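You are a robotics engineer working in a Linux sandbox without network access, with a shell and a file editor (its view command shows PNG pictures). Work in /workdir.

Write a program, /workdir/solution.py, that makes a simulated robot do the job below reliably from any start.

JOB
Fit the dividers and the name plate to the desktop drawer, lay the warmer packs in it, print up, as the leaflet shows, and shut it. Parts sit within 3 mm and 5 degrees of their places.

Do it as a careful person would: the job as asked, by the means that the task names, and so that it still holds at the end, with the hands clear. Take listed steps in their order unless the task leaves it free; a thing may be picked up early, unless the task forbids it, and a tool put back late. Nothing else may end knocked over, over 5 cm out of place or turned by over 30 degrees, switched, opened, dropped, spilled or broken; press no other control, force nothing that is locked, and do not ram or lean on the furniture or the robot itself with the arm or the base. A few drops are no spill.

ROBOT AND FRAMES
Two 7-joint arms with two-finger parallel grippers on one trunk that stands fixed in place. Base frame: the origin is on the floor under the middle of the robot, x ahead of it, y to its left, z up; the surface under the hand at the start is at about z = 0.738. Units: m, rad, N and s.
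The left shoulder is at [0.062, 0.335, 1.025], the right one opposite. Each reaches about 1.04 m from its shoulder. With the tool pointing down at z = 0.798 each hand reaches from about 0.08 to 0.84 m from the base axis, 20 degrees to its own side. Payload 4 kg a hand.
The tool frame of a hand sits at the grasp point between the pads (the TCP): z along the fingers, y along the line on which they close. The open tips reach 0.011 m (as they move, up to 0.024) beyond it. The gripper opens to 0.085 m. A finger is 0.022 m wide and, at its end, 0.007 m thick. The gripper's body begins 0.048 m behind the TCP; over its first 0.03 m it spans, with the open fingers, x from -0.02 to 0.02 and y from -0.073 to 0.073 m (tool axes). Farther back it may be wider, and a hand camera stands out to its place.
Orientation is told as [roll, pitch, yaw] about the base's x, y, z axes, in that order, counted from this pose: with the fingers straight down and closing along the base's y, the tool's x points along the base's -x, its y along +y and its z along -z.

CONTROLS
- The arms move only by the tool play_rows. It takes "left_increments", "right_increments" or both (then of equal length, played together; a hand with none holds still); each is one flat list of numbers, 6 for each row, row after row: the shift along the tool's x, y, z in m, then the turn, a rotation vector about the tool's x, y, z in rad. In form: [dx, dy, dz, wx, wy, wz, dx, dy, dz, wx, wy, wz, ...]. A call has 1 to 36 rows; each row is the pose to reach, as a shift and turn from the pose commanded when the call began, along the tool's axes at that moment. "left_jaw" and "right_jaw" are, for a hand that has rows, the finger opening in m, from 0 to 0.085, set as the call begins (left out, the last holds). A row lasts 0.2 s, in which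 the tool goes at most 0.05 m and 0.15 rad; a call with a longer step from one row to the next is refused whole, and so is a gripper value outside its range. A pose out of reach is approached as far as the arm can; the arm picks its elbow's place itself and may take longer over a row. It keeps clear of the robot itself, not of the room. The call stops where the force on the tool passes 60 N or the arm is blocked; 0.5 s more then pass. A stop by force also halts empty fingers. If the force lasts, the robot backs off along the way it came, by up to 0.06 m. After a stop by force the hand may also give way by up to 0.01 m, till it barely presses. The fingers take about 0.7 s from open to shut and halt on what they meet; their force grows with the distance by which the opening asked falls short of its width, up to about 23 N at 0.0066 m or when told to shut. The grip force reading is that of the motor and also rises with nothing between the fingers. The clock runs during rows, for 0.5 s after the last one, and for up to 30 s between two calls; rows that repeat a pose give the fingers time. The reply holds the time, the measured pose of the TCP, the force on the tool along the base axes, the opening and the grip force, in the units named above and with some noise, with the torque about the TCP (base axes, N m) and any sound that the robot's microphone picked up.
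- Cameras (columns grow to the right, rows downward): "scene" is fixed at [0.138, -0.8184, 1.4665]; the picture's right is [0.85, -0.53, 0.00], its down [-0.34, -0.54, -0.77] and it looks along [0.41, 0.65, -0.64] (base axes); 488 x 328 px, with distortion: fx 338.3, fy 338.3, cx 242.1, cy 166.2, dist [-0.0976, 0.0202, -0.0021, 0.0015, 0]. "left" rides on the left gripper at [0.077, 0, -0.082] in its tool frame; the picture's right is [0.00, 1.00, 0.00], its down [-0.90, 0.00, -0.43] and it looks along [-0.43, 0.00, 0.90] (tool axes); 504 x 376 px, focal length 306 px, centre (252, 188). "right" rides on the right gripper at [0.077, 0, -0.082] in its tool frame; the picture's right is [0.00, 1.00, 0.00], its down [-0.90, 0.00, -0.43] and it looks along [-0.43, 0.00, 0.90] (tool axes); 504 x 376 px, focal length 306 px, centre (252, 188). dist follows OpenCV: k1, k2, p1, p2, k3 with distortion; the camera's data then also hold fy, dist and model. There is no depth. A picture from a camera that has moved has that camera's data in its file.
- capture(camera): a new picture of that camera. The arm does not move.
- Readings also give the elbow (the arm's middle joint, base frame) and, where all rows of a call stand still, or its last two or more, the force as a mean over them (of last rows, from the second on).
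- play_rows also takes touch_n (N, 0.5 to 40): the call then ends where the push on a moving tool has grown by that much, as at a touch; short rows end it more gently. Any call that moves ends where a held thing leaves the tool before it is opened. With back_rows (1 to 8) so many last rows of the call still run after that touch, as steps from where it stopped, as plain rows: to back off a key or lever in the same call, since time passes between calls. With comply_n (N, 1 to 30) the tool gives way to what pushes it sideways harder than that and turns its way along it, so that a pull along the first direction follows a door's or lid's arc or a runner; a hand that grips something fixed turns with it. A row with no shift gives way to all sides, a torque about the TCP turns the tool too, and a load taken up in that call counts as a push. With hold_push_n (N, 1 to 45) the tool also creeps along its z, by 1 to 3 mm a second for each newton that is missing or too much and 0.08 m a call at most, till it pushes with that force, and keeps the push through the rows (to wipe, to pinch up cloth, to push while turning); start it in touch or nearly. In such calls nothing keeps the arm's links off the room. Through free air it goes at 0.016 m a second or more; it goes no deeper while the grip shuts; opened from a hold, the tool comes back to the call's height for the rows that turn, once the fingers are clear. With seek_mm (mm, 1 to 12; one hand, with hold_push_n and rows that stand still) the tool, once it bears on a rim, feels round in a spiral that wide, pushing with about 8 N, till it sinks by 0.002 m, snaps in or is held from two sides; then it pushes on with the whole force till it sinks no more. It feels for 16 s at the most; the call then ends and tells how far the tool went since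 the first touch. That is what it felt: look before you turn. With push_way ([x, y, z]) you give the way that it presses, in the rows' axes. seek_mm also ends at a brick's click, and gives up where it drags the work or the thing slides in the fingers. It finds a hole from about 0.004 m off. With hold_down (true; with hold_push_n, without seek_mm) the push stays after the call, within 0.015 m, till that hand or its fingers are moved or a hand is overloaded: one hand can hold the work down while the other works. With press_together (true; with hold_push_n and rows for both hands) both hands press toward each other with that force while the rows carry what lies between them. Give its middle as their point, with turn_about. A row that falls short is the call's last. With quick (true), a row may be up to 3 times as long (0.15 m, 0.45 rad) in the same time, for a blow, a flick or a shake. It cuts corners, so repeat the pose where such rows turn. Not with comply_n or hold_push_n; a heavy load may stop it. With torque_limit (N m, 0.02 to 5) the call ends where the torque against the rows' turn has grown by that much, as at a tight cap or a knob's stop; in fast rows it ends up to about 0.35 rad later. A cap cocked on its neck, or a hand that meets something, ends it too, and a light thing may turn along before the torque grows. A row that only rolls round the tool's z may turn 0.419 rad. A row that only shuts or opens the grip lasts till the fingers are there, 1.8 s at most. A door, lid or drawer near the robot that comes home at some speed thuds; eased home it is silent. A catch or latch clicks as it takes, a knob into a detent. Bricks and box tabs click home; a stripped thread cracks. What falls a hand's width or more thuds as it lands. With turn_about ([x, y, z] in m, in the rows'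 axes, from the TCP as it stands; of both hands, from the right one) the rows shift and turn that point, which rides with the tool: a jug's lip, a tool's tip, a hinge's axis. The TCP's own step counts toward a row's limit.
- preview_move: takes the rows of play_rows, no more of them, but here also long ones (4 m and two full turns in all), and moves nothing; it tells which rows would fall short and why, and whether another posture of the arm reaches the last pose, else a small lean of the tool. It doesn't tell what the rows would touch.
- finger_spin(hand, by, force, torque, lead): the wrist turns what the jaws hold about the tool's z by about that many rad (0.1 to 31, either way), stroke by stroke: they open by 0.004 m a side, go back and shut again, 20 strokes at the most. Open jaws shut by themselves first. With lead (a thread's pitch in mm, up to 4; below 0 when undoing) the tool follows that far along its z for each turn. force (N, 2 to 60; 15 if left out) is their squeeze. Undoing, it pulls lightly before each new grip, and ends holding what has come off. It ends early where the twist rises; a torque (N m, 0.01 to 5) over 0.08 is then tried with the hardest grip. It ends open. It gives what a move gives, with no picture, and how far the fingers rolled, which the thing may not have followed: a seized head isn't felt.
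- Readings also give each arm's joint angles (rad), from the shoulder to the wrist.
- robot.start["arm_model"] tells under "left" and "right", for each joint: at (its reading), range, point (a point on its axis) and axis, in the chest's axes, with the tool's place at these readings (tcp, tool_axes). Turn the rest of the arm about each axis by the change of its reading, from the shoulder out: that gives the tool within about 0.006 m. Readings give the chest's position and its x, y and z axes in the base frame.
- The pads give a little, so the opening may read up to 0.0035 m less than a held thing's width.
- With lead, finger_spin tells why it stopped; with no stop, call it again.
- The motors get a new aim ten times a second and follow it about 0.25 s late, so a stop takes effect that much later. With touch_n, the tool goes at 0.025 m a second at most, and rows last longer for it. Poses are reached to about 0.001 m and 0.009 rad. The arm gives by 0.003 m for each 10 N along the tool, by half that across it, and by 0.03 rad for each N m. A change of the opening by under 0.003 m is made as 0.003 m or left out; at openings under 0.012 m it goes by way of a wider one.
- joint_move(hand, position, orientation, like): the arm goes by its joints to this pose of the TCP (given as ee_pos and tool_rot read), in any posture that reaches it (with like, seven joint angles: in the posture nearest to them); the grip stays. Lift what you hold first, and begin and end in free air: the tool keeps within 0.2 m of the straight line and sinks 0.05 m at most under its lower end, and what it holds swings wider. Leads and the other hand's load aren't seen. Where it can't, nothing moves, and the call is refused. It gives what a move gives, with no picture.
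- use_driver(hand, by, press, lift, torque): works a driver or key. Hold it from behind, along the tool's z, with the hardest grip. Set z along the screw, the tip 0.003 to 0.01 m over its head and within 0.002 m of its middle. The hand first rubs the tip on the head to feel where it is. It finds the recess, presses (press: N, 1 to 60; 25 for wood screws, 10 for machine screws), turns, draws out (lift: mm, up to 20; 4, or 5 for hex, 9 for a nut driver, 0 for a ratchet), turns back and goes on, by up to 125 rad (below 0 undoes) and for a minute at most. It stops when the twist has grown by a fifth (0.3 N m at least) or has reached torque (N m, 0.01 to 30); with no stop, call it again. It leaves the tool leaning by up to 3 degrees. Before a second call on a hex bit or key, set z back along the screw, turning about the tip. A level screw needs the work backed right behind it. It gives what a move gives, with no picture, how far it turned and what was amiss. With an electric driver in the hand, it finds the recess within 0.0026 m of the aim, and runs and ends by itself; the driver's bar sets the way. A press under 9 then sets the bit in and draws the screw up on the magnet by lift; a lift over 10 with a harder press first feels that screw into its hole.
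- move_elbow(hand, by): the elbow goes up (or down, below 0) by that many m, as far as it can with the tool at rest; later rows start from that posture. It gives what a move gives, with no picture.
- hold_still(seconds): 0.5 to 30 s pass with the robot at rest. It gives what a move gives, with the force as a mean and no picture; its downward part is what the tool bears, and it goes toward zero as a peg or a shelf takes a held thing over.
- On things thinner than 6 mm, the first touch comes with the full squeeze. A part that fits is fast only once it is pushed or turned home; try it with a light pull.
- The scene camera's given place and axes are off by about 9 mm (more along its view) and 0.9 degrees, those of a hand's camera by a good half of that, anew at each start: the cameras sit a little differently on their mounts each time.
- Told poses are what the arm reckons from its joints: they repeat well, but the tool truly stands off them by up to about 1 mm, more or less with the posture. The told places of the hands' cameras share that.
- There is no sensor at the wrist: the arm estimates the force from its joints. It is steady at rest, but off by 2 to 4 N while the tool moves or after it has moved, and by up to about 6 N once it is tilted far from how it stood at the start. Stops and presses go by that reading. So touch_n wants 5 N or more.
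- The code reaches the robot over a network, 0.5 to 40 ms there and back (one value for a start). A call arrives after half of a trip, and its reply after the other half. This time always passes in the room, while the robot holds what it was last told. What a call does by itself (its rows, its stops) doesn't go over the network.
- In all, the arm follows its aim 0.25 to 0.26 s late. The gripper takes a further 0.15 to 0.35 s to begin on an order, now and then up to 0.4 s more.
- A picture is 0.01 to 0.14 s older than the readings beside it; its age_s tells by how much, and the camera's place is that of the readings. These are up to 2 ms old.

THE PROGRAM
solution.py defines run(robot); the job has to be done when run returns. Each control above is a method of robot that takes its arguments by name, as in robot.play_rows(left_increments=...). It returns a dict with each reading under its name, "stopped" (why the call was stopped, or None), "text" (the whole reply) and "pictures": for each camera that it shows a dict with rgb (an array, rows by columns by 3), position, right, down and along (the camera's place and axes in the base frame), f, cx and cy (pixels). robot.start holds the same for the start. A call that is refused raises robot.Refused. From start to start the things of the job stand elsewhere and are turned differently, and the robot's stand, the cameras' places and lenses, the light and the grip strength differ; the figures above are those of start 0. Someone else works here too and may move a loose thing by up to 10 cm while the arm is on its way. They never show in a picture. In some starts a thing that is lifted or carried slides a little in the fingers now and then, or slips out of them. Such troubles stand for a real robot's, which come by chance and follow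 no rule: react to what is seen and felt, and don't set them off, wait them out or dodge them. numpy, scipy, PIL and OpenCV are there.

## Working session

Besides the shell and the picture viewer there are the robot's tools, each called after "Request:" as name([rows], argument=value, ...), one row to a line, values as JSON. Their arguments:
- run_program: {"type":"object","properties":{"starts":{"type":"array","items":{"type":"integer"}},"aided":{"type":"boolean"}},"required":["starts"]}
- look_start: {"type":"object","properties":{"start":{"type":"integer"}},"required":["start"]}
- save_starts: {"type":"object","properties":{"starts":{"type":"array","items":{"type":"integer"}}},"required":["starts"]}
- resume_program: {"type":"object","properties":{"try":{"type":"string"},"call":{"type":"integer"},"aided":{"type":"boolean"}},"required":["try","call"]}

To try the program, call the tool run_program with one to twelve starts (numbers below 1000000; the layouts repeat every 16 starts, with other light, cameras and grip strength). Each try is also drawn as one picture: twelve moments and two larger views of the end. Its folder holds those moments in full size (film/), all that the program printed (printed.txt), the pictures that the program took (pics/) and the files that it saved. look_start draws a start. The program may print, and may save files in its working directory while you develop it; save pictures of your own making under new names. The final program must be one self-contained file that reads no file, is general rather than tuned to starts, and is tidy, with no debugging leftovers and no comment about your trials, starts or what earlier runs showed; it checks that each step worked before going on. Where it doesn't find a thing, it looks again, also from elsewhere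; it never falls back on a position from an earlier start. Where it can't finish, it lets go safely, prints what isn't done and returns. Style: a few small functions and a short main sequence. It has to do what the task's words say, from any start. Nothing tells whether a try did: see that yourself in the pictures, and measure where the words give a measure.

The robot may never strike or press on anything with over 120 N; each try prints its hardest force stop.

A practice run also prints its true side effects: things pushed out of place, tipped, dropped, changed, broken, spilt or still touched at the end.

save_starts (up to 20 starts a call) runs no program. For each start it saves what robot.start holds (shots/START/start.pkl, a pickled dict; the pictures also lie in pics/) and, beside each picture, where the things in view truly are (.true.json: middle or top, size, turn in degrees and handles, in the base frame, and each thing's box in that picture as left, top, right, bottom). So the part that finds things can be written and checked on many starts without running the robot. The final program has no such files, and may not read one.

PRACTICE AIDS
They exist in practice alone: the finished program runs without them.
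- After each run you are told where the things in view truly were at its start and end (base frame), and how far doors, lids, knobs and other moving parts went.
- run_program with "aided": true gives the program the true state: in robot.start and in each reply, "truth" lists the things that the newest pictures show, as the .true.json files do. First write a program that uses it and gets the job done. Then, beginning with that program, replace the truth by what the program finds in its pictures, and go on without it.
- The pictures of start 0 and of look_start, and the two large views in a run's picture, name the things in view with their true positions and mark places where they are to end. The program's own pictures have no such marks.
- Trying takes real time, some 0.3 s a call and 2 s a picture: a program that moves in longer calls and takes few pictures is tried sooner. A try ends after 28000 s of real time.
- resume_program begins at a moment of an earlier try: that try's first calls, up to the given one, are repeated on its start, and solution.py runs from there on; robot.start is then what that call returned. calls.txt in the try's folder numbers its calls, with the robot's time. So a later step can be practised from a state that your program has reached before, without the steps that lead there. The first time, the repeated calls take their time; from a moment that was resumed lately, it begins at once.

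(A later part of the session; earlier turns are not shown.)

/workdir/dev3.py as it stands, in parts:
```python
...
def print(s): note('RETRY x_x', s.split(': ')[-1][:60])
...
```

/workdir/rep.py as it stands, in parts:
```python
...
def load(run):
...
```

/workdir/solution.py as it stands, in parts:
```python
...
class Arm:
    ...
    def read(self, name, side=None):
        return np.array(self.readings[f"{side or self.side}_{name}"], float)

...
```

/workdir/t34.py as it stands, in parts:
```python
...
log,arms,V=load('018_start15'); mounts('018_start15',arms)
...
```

View /workdir/my/d1.png

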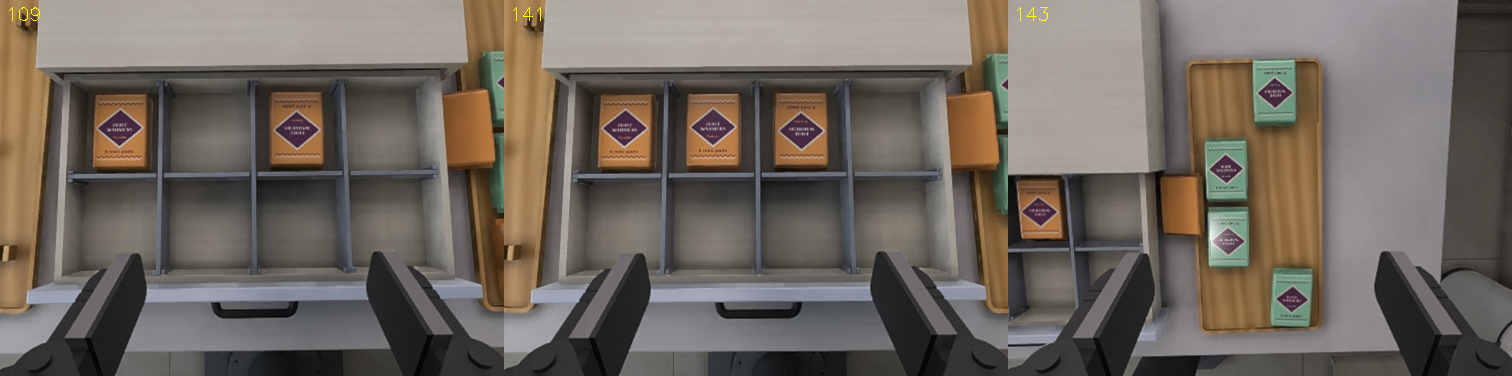

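```bash
cd /workdir && cat > t87.py <<'E'
import pickle,os,numpy as np,collections
from multiprocessing import Pool
def one(r):
    try: log=pickle.load(open(f'runs/{r}/log.pkl','rb'))
    except Exception: return 0,[],[]
    n=0; S=[]; D=[]
    def land(i):
        for m,kw,rp,st in log[i:i+30]:
            if m=='capture' and 'seek_pack' in st and rp.get('truth'): return max(t['tilt'] for t in rp['truth'] if 'pack' in t['name'] or 1 and 'tilt' in t)
    for i,(m,kw,rp,st) in enumerate(log):
        if 'carry_pack' in st and 'take>grip' in st.replace('>g>','>'): n+=1; p0=np.array(rp['right_ee_pos']); t0=rp['time']
        if 'carry_pack' in st and 'left the tool' in rp.get('text','') and not kw.get('right_jaw'):
            d=np.array(rp['right_ee_pos'])-p0; S.append((r[:3],round(np.hypot(*d[:2])*1e3),round(d[2]*1e3),round(rp['time']-t0,1),land(i)))
        elif 'carry_pack>_travel2' in st and 'take' not in st and kw.get('right_jaw'): D.append(('rise' if 'release' in st else 'travel',land(i)))
    return n,S,D
if __name__=='__main__':
    A=Pool(2).map(one,sorted(os.listdir('runs')))
    S=sum((a[1] for a in A),[]); D=sum((a[2] for a in A),[])
    print(sum(a[0] for a in A),'carries',len(S),'slips'); print(sorted(s[1:] for s in S))
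    for k in('rise','travel'): print(k,sorted(d[1] for d in D if d[0]==k and d[1] is not None))
E
timeout 570 python t87.py
```

```text
432 carries 11 slipsTraceback (most recent call last):
  File "/workdir/t87.py", line 19, in <module>
    print(sum(a[0] for a in A),'carries',len(S),'slips'); print(sorted(s[1:] for s in S))
                                                                ~~~~~~^^^^^^^^^^^^^^^^^^
TypeError: '<' not supported between instances of 'NoneType' and 'int'
```

```bash
cd /workdir && sed -i 's/print(sorted(s\[1:\] for s in S))/print([s[1:] for s in S])/' t87.py && timeout 570 python t87.py
```

```text
432 carries 11 slips
[(0, 76, 2.6, 1), (1, 24, 1.3, 1), (0, 25, 1.4, 113), (0, 26, 1.4, 2), (1, 25, 1.6, 121), (1, 25, 1.5, 121), (336, 73, 7.7, None), (1, 25, 1.5, None), (1, 23, 1.2, None), (231, 54, 9.5, None), (0, 81, 2.9, None)]
rise [0, 0, 0, 2, 121, 121]
travel [0, 0, 0, 0, 0, 0, 0, 0, 0, 0, 0, 1, 1, 1, 1, 1, 17, 21, 44, 50, 113, 121, 121, 121, 121, 163, 180, 180]
```

```bash
cd /workdir && cat fin/[a-z].py > solution.py && wc solution.py && awk 'length>120{print FILENAME": "FNR": "length}' solution.py; python -m pyflakes solution.py 2>&1 | head; python -c "import ast;ast.parse(open('solution.py').read())"; cat fin/a.py fin/b.py
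```

```text
 1652 10045 80241 solution.py
python3.13: No module named pyflakes
"""Fits the dividers and the name plate to the desktop drawer, fills it with the warmer packs and shuts it.

The order is the leaflet's: long divider, short dividers, foot packs (back row), hand packs (front row),
name plate, shut. Things are measured by fitting models of their edges to the hand cameras' pictures.
Poses are 4 x 4 matrices in the base frame; lengths are in m, angles in rad. The main sequence is run(), at the end.
"""
import collections
import contextlib
import functools
import itertools

import cv2
import numpy as np
from scipy.optimize import least_squares
from scipy.spatial.transform import Rotation

PI = np.pi


class Trouble(Exception):
    """A step could not be done."""


class OutOfReach(Trouble):
    """A hand stopped short of its aim without having met anything."""


class NoRoom(Trouble):
    """The fingers cannot get at a thing."""


# ---------------------------------------------------------------- poses

def shift(x=0.0, y=0.0, z=0.0):
    pose = np.eye(4)
    pose[:3, 3] = x, y, z
    return pose


def turn(x=0.0, y=0.0, z=0.0):
    pose = np.eye(4)
    pose[:3, :3] = Rotation.from_rotvec([x, y, z]).as_matrix()
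    return pose


def from_six(six):
    """The pose, or poses, of a shift and a rotation vector."""
    six = np.asarray(six, float)
    pose = np.tile(np.eye(4), six.shape[:-1] + (1, 1))
    pose[..., :3, :3], pose[..., :3, 3] = Rotation.from_rotvec(six[..., 3:]).as_matrix(), six[..., :3]
    return pose


def to_six(pose):
    return np.r_[pose[:3, 3], Rotation.from_matrix(pose[:3, :3]).as_rotvec()]


def between(a, b):
    """Pose b in the axes of pose a."""
    return np.linalg.solve(a, b)


def apply(pose, points):
    return np.asarray(points) @ pose[:3, :3].T + pose[:3, 3]


def heading(pose):
    return np.arctan2(pose[1, 0], pose[0, 0])


def wrap(angle):
    return (angle + PI) % (2 * PI) - PI


def level(pose):
    return shift(*pose[:3, 3]) @ turn(z=heading(pose))


def at_height(pose, z):
    return shift(z=z - pose[2, 3]) @ pose


def gap(a, b):
    return np.linalg.norm(a[:2, 3] - b[:2, 3])


def span(reach, step):
    return np.arange(-round(reach / step), round(reach / step) + 1) * step


# ---------------------------------------------------------------- shapes

def box(x0, x1, y0, y1, z0, z1):
    return np.sort([[x0, y0, z0], [x1, y1, z1]], axis=0)


def box_edges(groups, step):
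    """Points and directions along the real edges of a body made of boxes; each group is of one material."""
    boxes = np.array([b for group in groups for b in group])
    material = np.array([i + 1 for i, group in enumerate(groups) for _ in group])
    points, directions = [], []
    for (low, high), axis, corner in itertools.product(boxes, range(3), ((0, 0), (0, 1), (1, 0), (1, 1))):
        count = max(1, round((high[axis] - low[axis]) / step))
        across = [k for k in range(3) if k != axis]
        share = np.zeros((count, 3))
        share[:, axis], share[:, across] = (np.arange(count) + 0.5) / count, corner
        line = low + share * (high - low)
        around = []
        for side in ((1, 1), (1, -1), (-1, -1), (-1, 1)):
            probe = (line + 2e-5 * np.array(side) @ np.eye(3)[across])[:, None]
            around.append((((probe > boxes[:, 0]) & (probe < boxes[:, 1])).all(2) * material).max(1))
        a, b, c, d = around
        real = ~((a == b) & (c == d) | (a == d) & (b == c)) & (np.min(around, 0) == 0)
        points += list(line[real])
        directions += [np.eye(3)[axis]] * real.sum()
    return np.array(points), np.array(directions)


def line_edges(lines, count):
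    """Points and directions along lines that are given by their corners."""
    starts, sides = np.vstack([line[:-1] for line in lines]), np.vstack([np.diff(line, axis=0) for line in lines])
    points = starts + np.linspace(0.1, 0.9, count)[:, None, None] * sides
    return points.reshape(-1, 3), np.tile(sides / np.linalg.norm(sides, axis=1, keepdims=True), (count, 1))


class Shape:
    """Solid boxes, which hide what is behind them, and points on the edges that show in a picture."""

    def __init__(self, *groups, step=0.003, edges=None):
        self.boxes = np.array([b for group in groups for b in group])
        self.half = self.boxes[:, 1].max(0)
        self.step = step
        self.points, self.directions = box_edges(groups, step) if edges is None else edges


class Thing:
    def __init__(self, name, shape, pose):
        self.name, self.shape, self.pose = name, shape, pose

    def at(self, pose):
        """Its like, in another pose."""
        return Thing(self.name, self.shape, pose)


def placed(things):
    """The boxes of things that stand square to their frame."""
    return [np.sort(apply(thing.pose, b), 0) for thing in things for b in thing.shape.boxes]


def inside(points, things):
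    """Whether any of the points lies within one of the things."""
    for thing in things:
        own, boxes = apply(np.linalg.inv(thing.pose), points)[:, None], thing.shape.boxes
        boxes = boxes[((own.max(0) > boxes[:, 0]) & (own.min(0) < boxes[:, 1])).all(1)]
        if ((own > boxes[:, 0]) & (own < boxes[:, 1])).all(2).any():
            return True
    return False


# Sizes in the drawer's frame: origin in the middle of its floor, x toward its back, z up.
INNER_X, INNER_Y, WALL, WALL_TOP = 0.0953, 0.1803, 0.0068, 0.034
FRONT_X, FRONT_TOP, GUIDE_TOP, DIVIDER_TOP = -0.114, 0.0535, 0.031, 0.032
GUIDES_Y = (-0.09, 0.0, 0.09)
HOLDER_Y, HOLDER_FLOOR, HOLDER_TOP = -0.120, 0.009, 0.030
HANDLE_X, HANDLE_Z, HANDLE_BAR = -0.134, 0.018, 0.008
TABLE_Z, TRAVEL, CASE_X, CASE_TOP = -0.017, 0.200, 0.098, 0.055

TRAY_FLOOR = 0.006                              # over the table
DIAMOND = np.array([0.0023, 0, 0.01])           # the middle of a pack's printed diamond, from the pack's own
NO_EDGES = (np.zeros((0, 3)), np.zeros((0, 3)))


def drawer_shape(*parts):
    x, y = INNER_X, INNER_Y
    body, guides = [box(-x, x, -y, y, -0.005, 0)], []
    holder = [box(-0.1205, FRONT_X, HOLDER_Y - 0.034, HOLDER_Y + 0.034, 0.004, HOLDER_FLOOR)]
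    for s in (1, -1):
        body += [box(-x - WALL, x + WALL, s * y, s * (y + WALL), -0.005, WALL_TOP),
                 box(s * x, s * (x + WALL), -y, y, -0.005, WALL_TOP)]
        for near, far in ((0.0024, 0.0059), (-0.0024, -0.0059)):
            guides += [box(near, far, s * y, s * (y - 0.0045), 0, GUIDE_TOP)]
            guides += [box(s * x, s * (x - 0.0045), g + near, g + far, 0, GUIDE_TOP) for g in GUIDES_Y]
        holder += [box(-0.1205, -0.1187, HOLDER_Y + s * 0.034, HOLDER_Y + s * 0.0265, 0.004, HOLDER_TOP),
                   box(-0.1187, FRONT_X, HOLDER_Y + s * 0.034, HOLDER_Y + s * 0.031, 0.004, HOLDER_TOP)]
    return Shape(body, [box(FRONT_X, -x - WALL, -0.1975, 0.1975, -0.013, FRONT_TOP)], guides + placed(parts), holder)


def divider_boxes(length, slots, side):
    """A divider about its middle, with flared slots of half its height in its upper (1) or lower (-1) side."""
    boxes = [box(-length / 2, length / 2, -0.002, 0.002, 0, -side * 0.016)]
    for half_width, low, high in ((0.0024, 0, 0.0135), (0.004, 0.0135, 0.016)):
        cuts = [-length / 2] + [s + d for s in slots for d in (-half_width, half_width)] + [length / 2]
        boxes += [box(a, b, -0.002, 0.002, side * low, side * high) for a, b in zip(cuts[::2], cuts[1::2])]
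    return boxes


def pack_shape():
    """A pack about its middle, x toward the top of its print. It is measured by the printed diamond."""
    corners = np.array([(1, 0, 0), (0, 1, 0), (-1, 0, 0), (0, -1, 0), (1, 0, 0)]) * (0.0191, 0.0232, 0) + DIAMOND
    return Shape([box(-0.043, 0.043, -0.028, 0.028, -0.01, 0.01)], step=0.0015, edges=line_edges([corners], 17))


def pads_shape():
    """The edges of the wide open fingers that the hand's own camera sees well, in the tool's frame."""
    flank = [(0.011, 0.0497, -0.002), (0.011, 0.0497, -0.0262), (0.011, 0.0444, -0.0262), (0.011, 0.0444, 0.01)]
    rubber = [(0.008, 0.043, 0.0115), (-0.011, 0.043, 0.0115), (-0.011, 0.043, -0.0262)]
    return Shape([box(-0.011, 0.011, s * 0.043, s * 0.0497, -0.0262, 0.0115) for s in (1, -1)], step=0.0005,
                 edges=line_edges([np.multiply(line, (1, s, 1)) for line in (flank, rubber) for s in (1, -1)], 36))


def tray_boxes():
    """The divider tray about the middle of its foot."""
    x, y, rim = 0.1925, 0.09, 0.005
    return [box(-x, x, -y, y, 0, TRAY_FLOOR)] + [b for s in (1, -1) for b in (
        box(-x, x, s * y, s * (y - rim), 0, 0.01), box(s * x, s * (x - rim), -y, y, 0, 0.01))]


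def stand_boxes(part):
    """The blocks that keep a part upright in the tray."""
    start, end = {LONG: (0.125, 0.139), SHORT: (0.0545, 0.0685), PLATE: (0, 0.02)}[part.shape]
    block = box(start, end, 0.0025, 0.0075, -0.018, -0.005)
    return [np.sort(apply(part.pose, block * (x, y, 1)), 0) for x in (1, -1) for y in (1, -1)]


DRAWER = drawer_shape()
CASE = Shape([box(0, 0.215, -0.2, 0.2, CASE_TOP - 0.0095, CASE_TOP)]
             + [box(0, 0.215, s * 0.2, s * 0.1905, TABLE_Z, CASE_TOP) for s in (1, -1)])
LONG = Shape(divider_boxes(0.359, GUIDES_Y, 1), step=0.002)
SHORT = Shape(divider_boxes(0.189, [0.0], -1), step=0.002)
PLATE = Shape([box(-0.03, 0.03, -0.0015, 0.0015, -0.018, 0.018)], step=0.001)
PACK = pack_shape()
PADS = pads_shape()

# The table with the hollows of the unit filled, and the levels on which a part can lie flat, in the drawer's frame.
TABLE = Shape([box(-1, 1, -1, 1, TABLE_Z - 0.3, TABLE_Z - 0.001), box(FRONT_X, CASE_X, -0.187, 0.187, TABLE_Z, -0.001),
               box(CASE_X, 0.313, -0.2, 0.2, TABLE_Z, CASE_TOP - 0.001)], edges=NO_EDGES)
FLOORS = (TABLE_Z, TABLE_Z + TRAY_FLOOR, 0, 2 * PACK.half[2], DIVIDER_TOP, WALL_TOP, CASE_TOP)

# The parts in their stands, in the divider tray's frame.
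STANDS = ([Thing("long divider", LONG, shift(0, -0.06, 0.022))]
          + [Thing("short divider", SHORT, shift(-0.08, y, 0.022)) for y in (-0.025, 0.01, 0.045)]
          + [Thing("name plate", PLATE, shift(0.07, 0.03, 0.024) @ turn(z=PI / 2))])
FULL_TRAY = Shape(tray_boxes(), placed(STANDS))
TRAY = Shape(tray_boxes() + [b for part in STANDS for b in stand_boxes(part)])

# Where things go, in the drawer's frame.
DIVIDER_SEATS = ([Thing("long divider", LONG, shift(0, 0, 0.016) @ turn(z=PI / 2))]
                 + [Thing("short divider", SHORT, shift(0, y, 0.016)) for y in GUIDES_Y[::-1]])
PACK_SEATS = [Thing(name, PACK, shift(x, y, 0.01))
              for name, x in (("foot warmer pack", 0.0485), ("hand warmer pack", -0.0485))
              for y in (0.1355, 0.045, -0.045, -0.1355)]
PLATE_SEAT = Thing("name plate", PLATE, shift(-0.1163, HOLDER_Y, HOLDER_FLOOR + 0.018) @ turn(z=PI / 2))
DIVIDED_DRAWER = drawer_shape(*DIVIDER_SEATS)


def tip_reach(opening):
    """How far the fingertips reach beyond the TCP."""
    return np.sqrt(0.0571 ** 2 - (opening / 2 - 0.0053) ** 2) - 0.0327


@functools.cache
def hand_points(opening):
    """Points on the fingers, the gripper's body and its camera, in the tool's frame."""
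    inner, tip = opening / 2, tip_reach(opening)
    profile = np.array([(0, 7), (4, 8), (8, 11), (13, 13), (22, 13), (30, 14), (37, 21), (43, 26), (54, 32)]) / 1000
    fingers = [(x * (0.011 + back / 4), side * (inner + share * thick), tip - back) for back, thick in profile
               for x in span(1, 1 / 3) for side in (1, -1) for share in (0, 0.3, 0.65, 1)]
    bars = (-0.02, -0.048, 0.073), (0.02, -0.048, 0.073), (-0.04, -0.08, 0.04), (0.095, -0.07, 0.045)
    return np.array(fingers + [(x, y, z) for x, z, half in bars for y in np.linspace(-half, half, 7)])


def hand_shape(opening):
    inner, tip = opening / 2, tip_reach(opening)
    fingers = [b for s in (1, -1) for b in (
        box(-0.014, 0.014, s * (inner - 0.002), s * (inner + 0.016), tip - 0.04, tip + 0.003),
        box(-0.022, 0.022, s * (inner - 0.002), s * 0.075, -0.07, tip - 0.034))]
    return Shape(fingers + [box(-0.04, 0.04, -0.06, 0.06, -0.3, -0.05)], edges=NO_EDGES)


# ---------------------------------------------------------------- seeing

LEGIBLE = 0.55                                  # how well the name shows at least on a plate that is in its place
BINS = 12                                       # directions that edges are sorted into

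# How far a fit may shift and turn a thing, by its own axes.
ON_TABLE = (0.01, 0.01, 0.005, 0, 0, 0.05)
ANY_WAY = (0.01, 0.01, 0.01, 0.02, 0.02, 0.05)
LYING = (0.01, 0.01, 0.03, 0.02, 0.02, 0.05)
TUMBLED = (0.01, 0.01, 0.01, 0.1, 0.1, 0.1)
SLIDING = (0.005, 0.005, 0.0003, 0, 0, 0.02)
ALONG_X = (0.005, 0, 0, 0, 0, 0)
IN_STAND = (0, 0.004, 0.0005, 0.05, 0, 0.04)
FLAT = (0.01, 0.0002, 0.01, 0.002, 0.1, 0.001)
IN_SEAT = (0.0005, 0.0005, 0.002, 0.02, 0.01, 0.002)
IN_HAND = (0.005, 0.0005, 0.005, 0.01, 0.05, 0.005)
PACK_IN_HAND = (0.005, 0.001, 0.005, 0.03, 0.05, 0.005)
IN_GUIDES = (0.0005, 0.0005, 0.005, 0, 0.05, 0)
SLIGHTLY = (0.002, 0.002, 0.002, 0.003, 0.003, 0.004)
FIXED = (0,) * 6


def find_edges(light):
    """For each direction, how surely (0 to 1) an edge runs that way through each pixel."""
    smooth = cv2.GaussianBlur(light, (0, 0), 0.7)
    gx, gy = (cv2.Sobel(smooth, cv2.CV_32F, *order) / 8 for order in ((1, 0), (0, 1)))
    xx, yy, xy = (cv2.GaussianBlur(p.sum(2), (0, 0), 0.7) for p in (gx * gx, gy * gy, gx * gy))
    strength = np.hypot(xx - yy, 2 * xy) ** 0.75
    across = np.arctan2(2 * xy, xx - yy) / 2
    sure = strength / (strength + 0.03 ** 1.5)
    return np.array([sure * np.sin(across - k * PI / BINS) ** 16 for k in range(BINS)])


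class View:
    """A picture of a hand's camera. The arm holds the corrections to the camera's told place."""

    def __init__(self, picture, arm, hands):
        self.arm, self.hands = arm, hands
        self.told = shift(*picture["position"])
        self.told[:3, :3] = Rotation.from_matrix(
            np.array([picture["right"], picture["down"], picture["along"]]).T).as_matrix()
        self.focal, self.centre = picture["f"], np.array([picture["cx"], picture["cy"]]) - 0.5
        rgb = np.asarray(picture["rgb"], np.float32)
        self.rgb = cv2.GaussianBlur(rgb * np.float32(140 / np.percentile(rgb, 80)), (0, 0), 0.6)
        self.size = np.array(rgb.shape[1::-1])

    @property
    def pose(self):
        return self.arm.base @ self.told @ self.arm.mount

    def pixels(self, seen):
        """Pixels of points that are given in the camera's axes."""
        return seen[..., :2] / np.maximum(seen[..., 2:], 1e-3) * self.focal + self.centre

    def project(self, points):
        return self.pixels(apply(np.linalg.inv(self.pose), points))

    def on_plane(self, pixels, z):
        """Where the rays through these pixels meet the level plane at height z."""
        rays = np.c_[(np.atleast_2d(pixels) - self.centre) / self.focal, np.ones(len(np.atleast_2d(pixels)))]
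        rays, eye = rays @ self.pose[:3, :3].T, self.pose[:3, 3]
< truncated lines 344-346 >
...6):
        return ((pixels > margin) & (pixels < self.size - 1 - margin)).all(-1)

    def shows(self, points, things):
        """Which points lie in the picture and behind none of the things."""
        shown = self.frames(self.project(points))
        for thing in things:
            back = np.linalg.inv(thing.pose)
            start = apply(back, points[shown])[:, None]
            ray = apply(back, self.pose[:3, 3]) - start + 1e-12
            a = (thing.shape.boxes[:, 0] + 1e-5 - start) / ray
            b = (thing.shape.boxes[:, 1] - 1e-5 - start) / ray
            enter, leave = np.minimum(a, b).max(2), np.maximum(a, b).min(2)
            shown[shown] = ~((leave > np.maximum(enter, 0)) & (enter < 1)).any(1)
        return shown

    def sample(self, pixels):
        grid = pixels.reshape(len(pixels), -1, 2).astype(np.float32)
        colours = cv2.remap(self.rgb, grid, None, cv2.INTER_CUBIC, borderMode=cv2.BORDER_REPLICATE)
        return colours.reshape(pixels.shape[:-1] + (3,))

    def edges(self):
        return find_edges(np.log(self.rgb + 30))

    def keep_changes(self, earlier, z):
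        """Wipes out the edges that an earlier view from the same place had too."""
        pixels = np.stack(np.meshgrid(*map(np.arange, self.size)), -1)
        old = earlier.sample(earlier.project(self.on_plane(pixels.reshape(-1, 2), z)).reshape(pixels.shape))
        new, old = np.log(self.rgb + 30), np.log(abs(old) + 30)
        fresh = np.minimum(self.edges, find_edges(new - old))
        new, old = (cv2.GaussianBlur(light, (0, 0), 1) for light in (new - np.median(new - old, (0, 1)), old))
        change = np.maximum(new - cv2.dilate(old, None), cv2.erode(old, None) - new).max(2)
        self.edges = fresh * np.clip(cv2.dilate(cv2.blur(change, (3, 3)), np.ones((7, 7))) / 0.06 - 0.5, 0, 1)

    def edge_maps(self, slack):
        """The edges, widened by slack pixels. The border stands for all that is out of the picture."""
        disc = cv2.getStructuringElement(cv2.MORPH_ELLIPSE, (2 * slack + 1,) * 2)
        maps = np.array([cv2.GaussianBlur(cv2.dilate(edges, disc), (0, 0), 0.3 + slack / 2) for edges in self.edges])
        maps[:, [0, -1]] = maps[:, :, [0, -1]] = 0.2
        return maps


def outline(view, thing, others):
    """The thing's edge points that show in the view: their numbers, pixels and directions there."""
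    points = apply(thing.pose, thing.shape.points)
    index = np.flatnonzero(view.shows(points, [] if thing.shape is PADS else [thing, *others, *view.hands.values()]))
    pixels = view.project(points[index])
    onward = view.project(points[index] + thing.shape.step * thing.shape.directions[index] @ thing.pose[:3, :3].T)
    return index, pixels, onward - pixels


def lone_edges(view, thing, others):
    """The outline without edges that run too close to tell apart: the model's points, pixels, directions, normals."""
    index, pixels, course = outline(view, thing, others)
    length = np.linalg.norm(course, axis=1, keepdims=True) + 1e-9
    along = course / length
    normal = along[:, ::-1] * [1, -1]
    aside = abs(normal @ pixels.T - (normal * pixels).sum(1, keepdims=True))
    ahead = abs(along @ pixels.T - (along * pixels).sum(1, keepdims=True))
    alone = ~((aside > 0.7) & (aside < 2.2) & (ahead < 0.6 * length) & (abs(along @ along.T) > 0.9)).any(1)
    return thing.shape.points[index[alone]], pixels[alone], along[alone], normal[alone]


def match_edges(view, thing, others, reach):
    """Looks across the thing's edges for edges in the picture, within reach pixels.

    Gives the model's points, the pixels found, the normals there and weights (0 where none was found).
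    """
    points, pixels, along, normal = lone_edges(view, thing, others)
    if not len(points):
        return points, pixels, normal, np.zeros(0)
    offsets = span(reach + 1.5, 0.5)
    grid = (pixels[:, None, None] + offsets[:, None, None] * normal[:, None, None]
            + span(2, 1)[:, None] * along[:, None, None])
    profile = view.sample(grid).mean(2)
    slope = np.linalg.norm(profile[:, 4:] - profile[:, :-4], axis=2)
    if thing.shape is PACK:                     # only the step into the dark diamond counts, in linear light
        light = 70 * (np.maximum(profile.max(2), 0) / 160) ** 2.5
        slope = light[:, :-4] - light[:, 4:]
    before, here, after, offsets = slope[:, :-2], slope[:, 1:-1], slope[:, 2:], offsets[3:-3]
    merit = ((here >= before) & (here > after)) * np.minimum(here, 40) * np.exp(-0.5 * (offsets / reach) ** 2)
    best = np.arange(len(points)), merit.argmax(1)
    found = merit[best] > 5
    fine = 0.25 * (before - after)[best] / np.minimum((before - 2 * here + after)[best], -1e-6)
    offset = np.where(found, offsets[best[1]] + fine, 0)
    return points, pixels + offset[:, None] * normal, normal, found * np.minimum(here[best] / 20, 1)


def edge_equations(view, pose, points, found, normal):
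    """The misfit in pixels, and how it changes with the thing's pose."""
    relative = between(view.pose, pose)
    seen = apply(relative, points)
    pull = view.focal / seen[:, 2:] * np.c_[normal, -(normal * seen[:, :2]).sum(1) / seen[:, 2]] @ relative[:3, :3]
    return ((view.pixels(seen) - found) * normal).sum(1), np.c_[pull, np.cross(points, pull)]


def fit(thing, views, freedom, others=(), reaches=(4, 2.5, 1.5)):
    """Moves the thing till its edges lie on the pictures'. Gives the share of its edges in view that were found."""
    moved = np.zeros(6)
    for reach in reaches:
        matches = [match_edges(view, thing, others, reach) for view in views]
        weight = np.concatenate([m[3] for m in matches])
        if len(weight) < 12:
            return 0.0
        for tolerance in np.geomspace(reach, reach / 4, 5):
            parts = [edge_equations(view, thing.pose, *m[:3]) for view, m in zip(views, matches)]
            misfit, slopes = np.concatenate([p[0] for p in parts]), np.vstack([p[1] for p in parts]) * freedom
            weighted = slopes.T * (weight ** 2 / (1 + (misfit / tolerance) ** 2))
            step = -np.linalg.solve(weighted @ slopes + np.eye(6), weighted @ misfit + moved)
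            moved += step
            thing.pose = thing.pose @ from_six(step * freedom)
    return float(np.mean((weight > 0) & (abs(misfit) < 1)))


def scan(thing, view, poses, slack, others=(), count=160):
    """For each of many poses, how well (0 to 1) the thing's edges would lie on edges of the picture."""
    maps = view.edge_maps(slack)
    index, pixels, course = outline(view, thing, others)
    if not len(index):
        return np.zeros(len(poses))
    cell, crowd = np.unique(pixels // 6 @ [1, 1000], return_inverse=True, return_counts=True)[1:]
    worth = np.cumsum(np.minimum(np.linalg.norm(course, axis=1), 12 / crowd[cell]))
    index = index[np.searchsorted(worth, (np.arange(count) + 0.5) / count * worth[-1])]
    points = thing.shape.points[index]
    ends = np.c_[np.r_[points, points + 0.002 * thing.shape.directions[index]], np.ones(2 * count)].T
    scores = []
    for chunk in np.array_split(np.linalg.inv(view.pose) @ poses, 1 + len(poses) // 1000):
        x, y, z = (chunk[:, :3].reshape(-1, 4) @ ends).astype(np.float32).reshape(len(chunk), 3, -1).swapaxes(0, 1)
        zoom = float(view.focal) / np.maximum(z, 1e-3)
        (u, u_next), (v, v_next) = np.split(x * zoom, 2, 1), np.split(y * zoom, 2, 1)
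        direction = np.rint(np.arctan2(v_next - v, u_next - u) * (BINS / PI)).astype(int) % BINS
        column, row = (np.clip(np.rint(w + float(middle)), 0, int(size) - 1).astype(int)
                       for w, middle, size in zip((u, v), view.centre, view.size))
        scores.append(maps[direction, row, column].mean(1))
    return np.concatenate(scores)


def search(thing, views, extent, freedom, others=()):
    """Seeks the thing within extent (shifts and turns, by its own axes), from coarse to fine, then fits it.

    Gives the share of its edges that were found.
    """
    extent, random = np.array(extent, float), np.random.default_rng(0)
    pixel = min(np.linalg.norm(between(view.pose, thing.pose)[:3, 3]) / view.focal for view in views)
    half = thing.shape.half
    unit = pixel / np.r_[1, 1, 1, np.sqrt(half @ half - half ** 2)] * (extent > 0)
    slack = 2
    while np.prod(1 + 2 * np.round(extent / (2 * slack * unit + 1e-9))) > 150000:
        slack += 1
    axes = [span(reach, 2 * slack * step + 1e-9) for reach, step in zip(extent, unit)]
    moves = np.stack(np.meshgrid(*axes), -1).reshape(-1, 6)
    while True:
        poses = thing.pose @ from_six(moves)
        scores = sum(scan(thing, view, poses, slack, others, 120 if len(poses) > 9000 else 300) for view in views)
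        order = np.argsort(0.01 * len(views) * ((moves / (extent + 1e-9)) ** 4).sum(1) - scores)
        if slack == 0:
            break
        kept = moves[order[:30 * slack]]
        moves = np.r_[kept, np.resize(kept, (4000, 6)) + random.normal(0, 0.7 * slack, (4000, 6)) * unit]
        slack = slack * 2 // 3
    thing.pose = poses[order[0]]
    return fit(thing, views, freedom, others, (7, 4, 2, 1.5) if thing.shape is PACK else (2.5, 1.5, 1.5))


def align_ends(part, views, reach, others=()):
    """Shifts a part along its length, of which only its ends and slots tell, till these lie on edges."""
    offsets, merit = span(reach, 0.00025), 0
    for view in views:
        index, _, course = outline(view, part, others)
        across = part.shape.directions[index, 0] == 0
        if across.any():
            length = np.linalg.norm(course[across], axis=1) + 1e-9
            normal = course[across, ::-1] * [1, -1] / length[:, None]
            points = part.shape.points[index[across]] + offsets[:, None, None] * [1, 0, 0]
            spots = view.project(apply(part.pose, points))
            step = np.linalg.norm(view.sample(spots + 0.7 * normal) - view.sample(spots - 0.7 * normal), axis=2)
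            merit = merit + step ** 2 / (step ** 2 + 12 ** 2) @ length
    part.pose = part.pose @ shift(offsets[np.argmax((merit + 1) * (1 - 0.3 * (offsets / reach) ** 2))])


def calibrate(arm, drawer, views, others):
    """Finds the drawer's pose and how the camera sits on its mount, from views of the drawer past the open fingers.

    Gives the share of the edges that agree with the result.
    """
    extent, tool = (0.025, 0.025, 0.02, 0, 0, 0.04), views[0].hands[arm.side].pose
    pads = Thing("pads", PADS, tool)
    search(pads, views[:1], extent, ANY_WAY)
    arm.mount = arm.mount @ between(views[0].pose, tool) @ between(pads.pose, views[0].pose)
    search(drawer, views, extent, ON_TABLE, others)
    sightings = ([(view, drawer, 1) for view in views]
                 + [(view, pads.at(view.hands[arm.side].pose), 2) for view in views])
    start, guess = drawer.pose, np.r_[to_six(arm.mount), np.zeros(4)]

    def misfit(values):
        arm.mount, drawer.pose = from_six(values[:6]), start @ shift(*values[6:9]) @ turn(z=values[9])
        return np.concatenate([((view.project(apply(thing.pose, points)) - found) * normal).sum(1) * weight * trust
                               for (view, thing, trust), (points, found, normal, weight) in zip(sightings, matches)])

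    for reach in (4, 3, 2, 1.5):
        matches = [match_edges(view, thing, others, reach) for view, thing, _ in sightings]
        guess = least_squares(misfit, guess, loss="soft_l1", x_scale=0.01).x
    left_over = misfit(guess)
    return np.mean((left_over != 0) & (abs(left_over) < 2))


def read_print(pack, view):
    """Tells the pack's kind by its colour, and its ends apart by the dark and light bands printed near them."""
    def colours(pose, xs, ys):
        grid = np.stack(np.meshgrid(xs, ys, [PACK.half[2]], indexing="ij"), -1)[:, :, 0]
        return view.sample(view.project(apply(pose, grid)))

    def bands(pose):
        light = np.log(colours(pose, (-0.0305, -0.0278, 0.0278, 0.0305), span(0.02, 0.001)).sum(2).mean(1) + 30)
        return light @ [1, -1, -1, 1]

    pack.pose = max((pack.pose, pack.pose @ shift(2 * DIAMOND[0]) @ turn(z=PI)), key=bands)
    red, green, _ = np.median(colours(pack.pose, (-0.016, -0.012, 0.016, 0.02), (-0.02, -0.016, 0.016, 0.02)), (0, 1))
    pack.name = "foot warmer pack" if red > green else "hand warmer pack"


def diamonds(view, z):
    """How much each pixel looks like the middle of a pack's purple diamond that lies at about height z."""
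    size = 0.01 * view.focal / (view.pose[2, 3] - z)
    tint = np.float32(np.log(view.rgb + 25) @ [1, -2, 1])
    return cv2.GaussianBlur(tint, (0, 0), size) - cv2.GaussianBlur(tint, (0, 0), 2 * size)


def find_packs(view, z):
    """The packs in the view whose tops are at about height z.

    A faint diamond is one under glare if it lies by itself, but only a shadow if it lies right beside a pack.
    """
    purple, clear, faint = diamonds(view, z), [], []
    for row, column in np.argwhere((purple == cv2.dilate(purple, np.ones((41, 41)))) & (purple > 0.06)):
        if view.frames(np.array([column, row]), 16):
            pack = Thing("pack", PACK, shift(*view.on_plane((column, row), z)[0]) @ shift(*-DIAMOND))
            if search(pack, [view], (0.008, 0.008, 0, 0, 0, PI / 2), LYING) > 0.6 or purple[row, column] > 0.125:
                clear.append(pack)
            elif purple[row, column] > 0.1:
                faint.append(pack)
            read_print(pack, view)
    return clear + [pack for pack in faint if all(gap(pack.pose, other.pose) > 0.07 for other in clear)]


@functools.cache
def lettering():
    """The name on the plate, at four pixels to the millimetre."""
    sheet = np.zeros((48, 184), np.float32)
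    for letter, left, right in zip("WARMERS", (4, 30, 55, 80, 111, 135, 161), (36, 55, 80, 111, 133, 160, 179)):
        glyph = cv2.putText(np.zeros((120, 140), np.uint8), letter, (10, 100), cv2.FONT_HERSHEY_TRIPLEX, 4, 255, 7)
        x, y, w, h = cv2.boundingRect(glyph)
        sheet[12:36, left:right] -= cv2.resize(glyph[y:y + h, x:x + w], (right - left, 24),
                                               interpolation=cv2.INTER_AREA)
    return cv2.GaussianBlur(sheet, (0, 0), 2)


def read_name(view, pose):
    """How well (up to 1) the name shows, upright and within 2 mm of where it would be on a plate in this pose."""
    side = np.sign(between(pose, view.pose)[1, 3])
    z, x = np.meshgrid(-span(0.008, 0.00025), -side * span(0.025, 0.00025), indexing="ij")
    face = view.sample(view.project(apply(pose, np.stack([x, np.full_like(x, side * PLATE.half[1]), z], -1))))
    return float(cv2.matchTemplate(face[:, :, 1].copy(), lettering(), cv2.TM_CCOEFF_NORMED).max())


def likeness(part, pose, view, others):
    """How well the view shows the part in this pose, with its slots or its name the right way up."""
    edges = scan(part.at(pose), view, pose[None], 0, others, 600)[0]
    return (edges + read_name(view, pose)) / 2 if part.shape is PLATE else edges
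```

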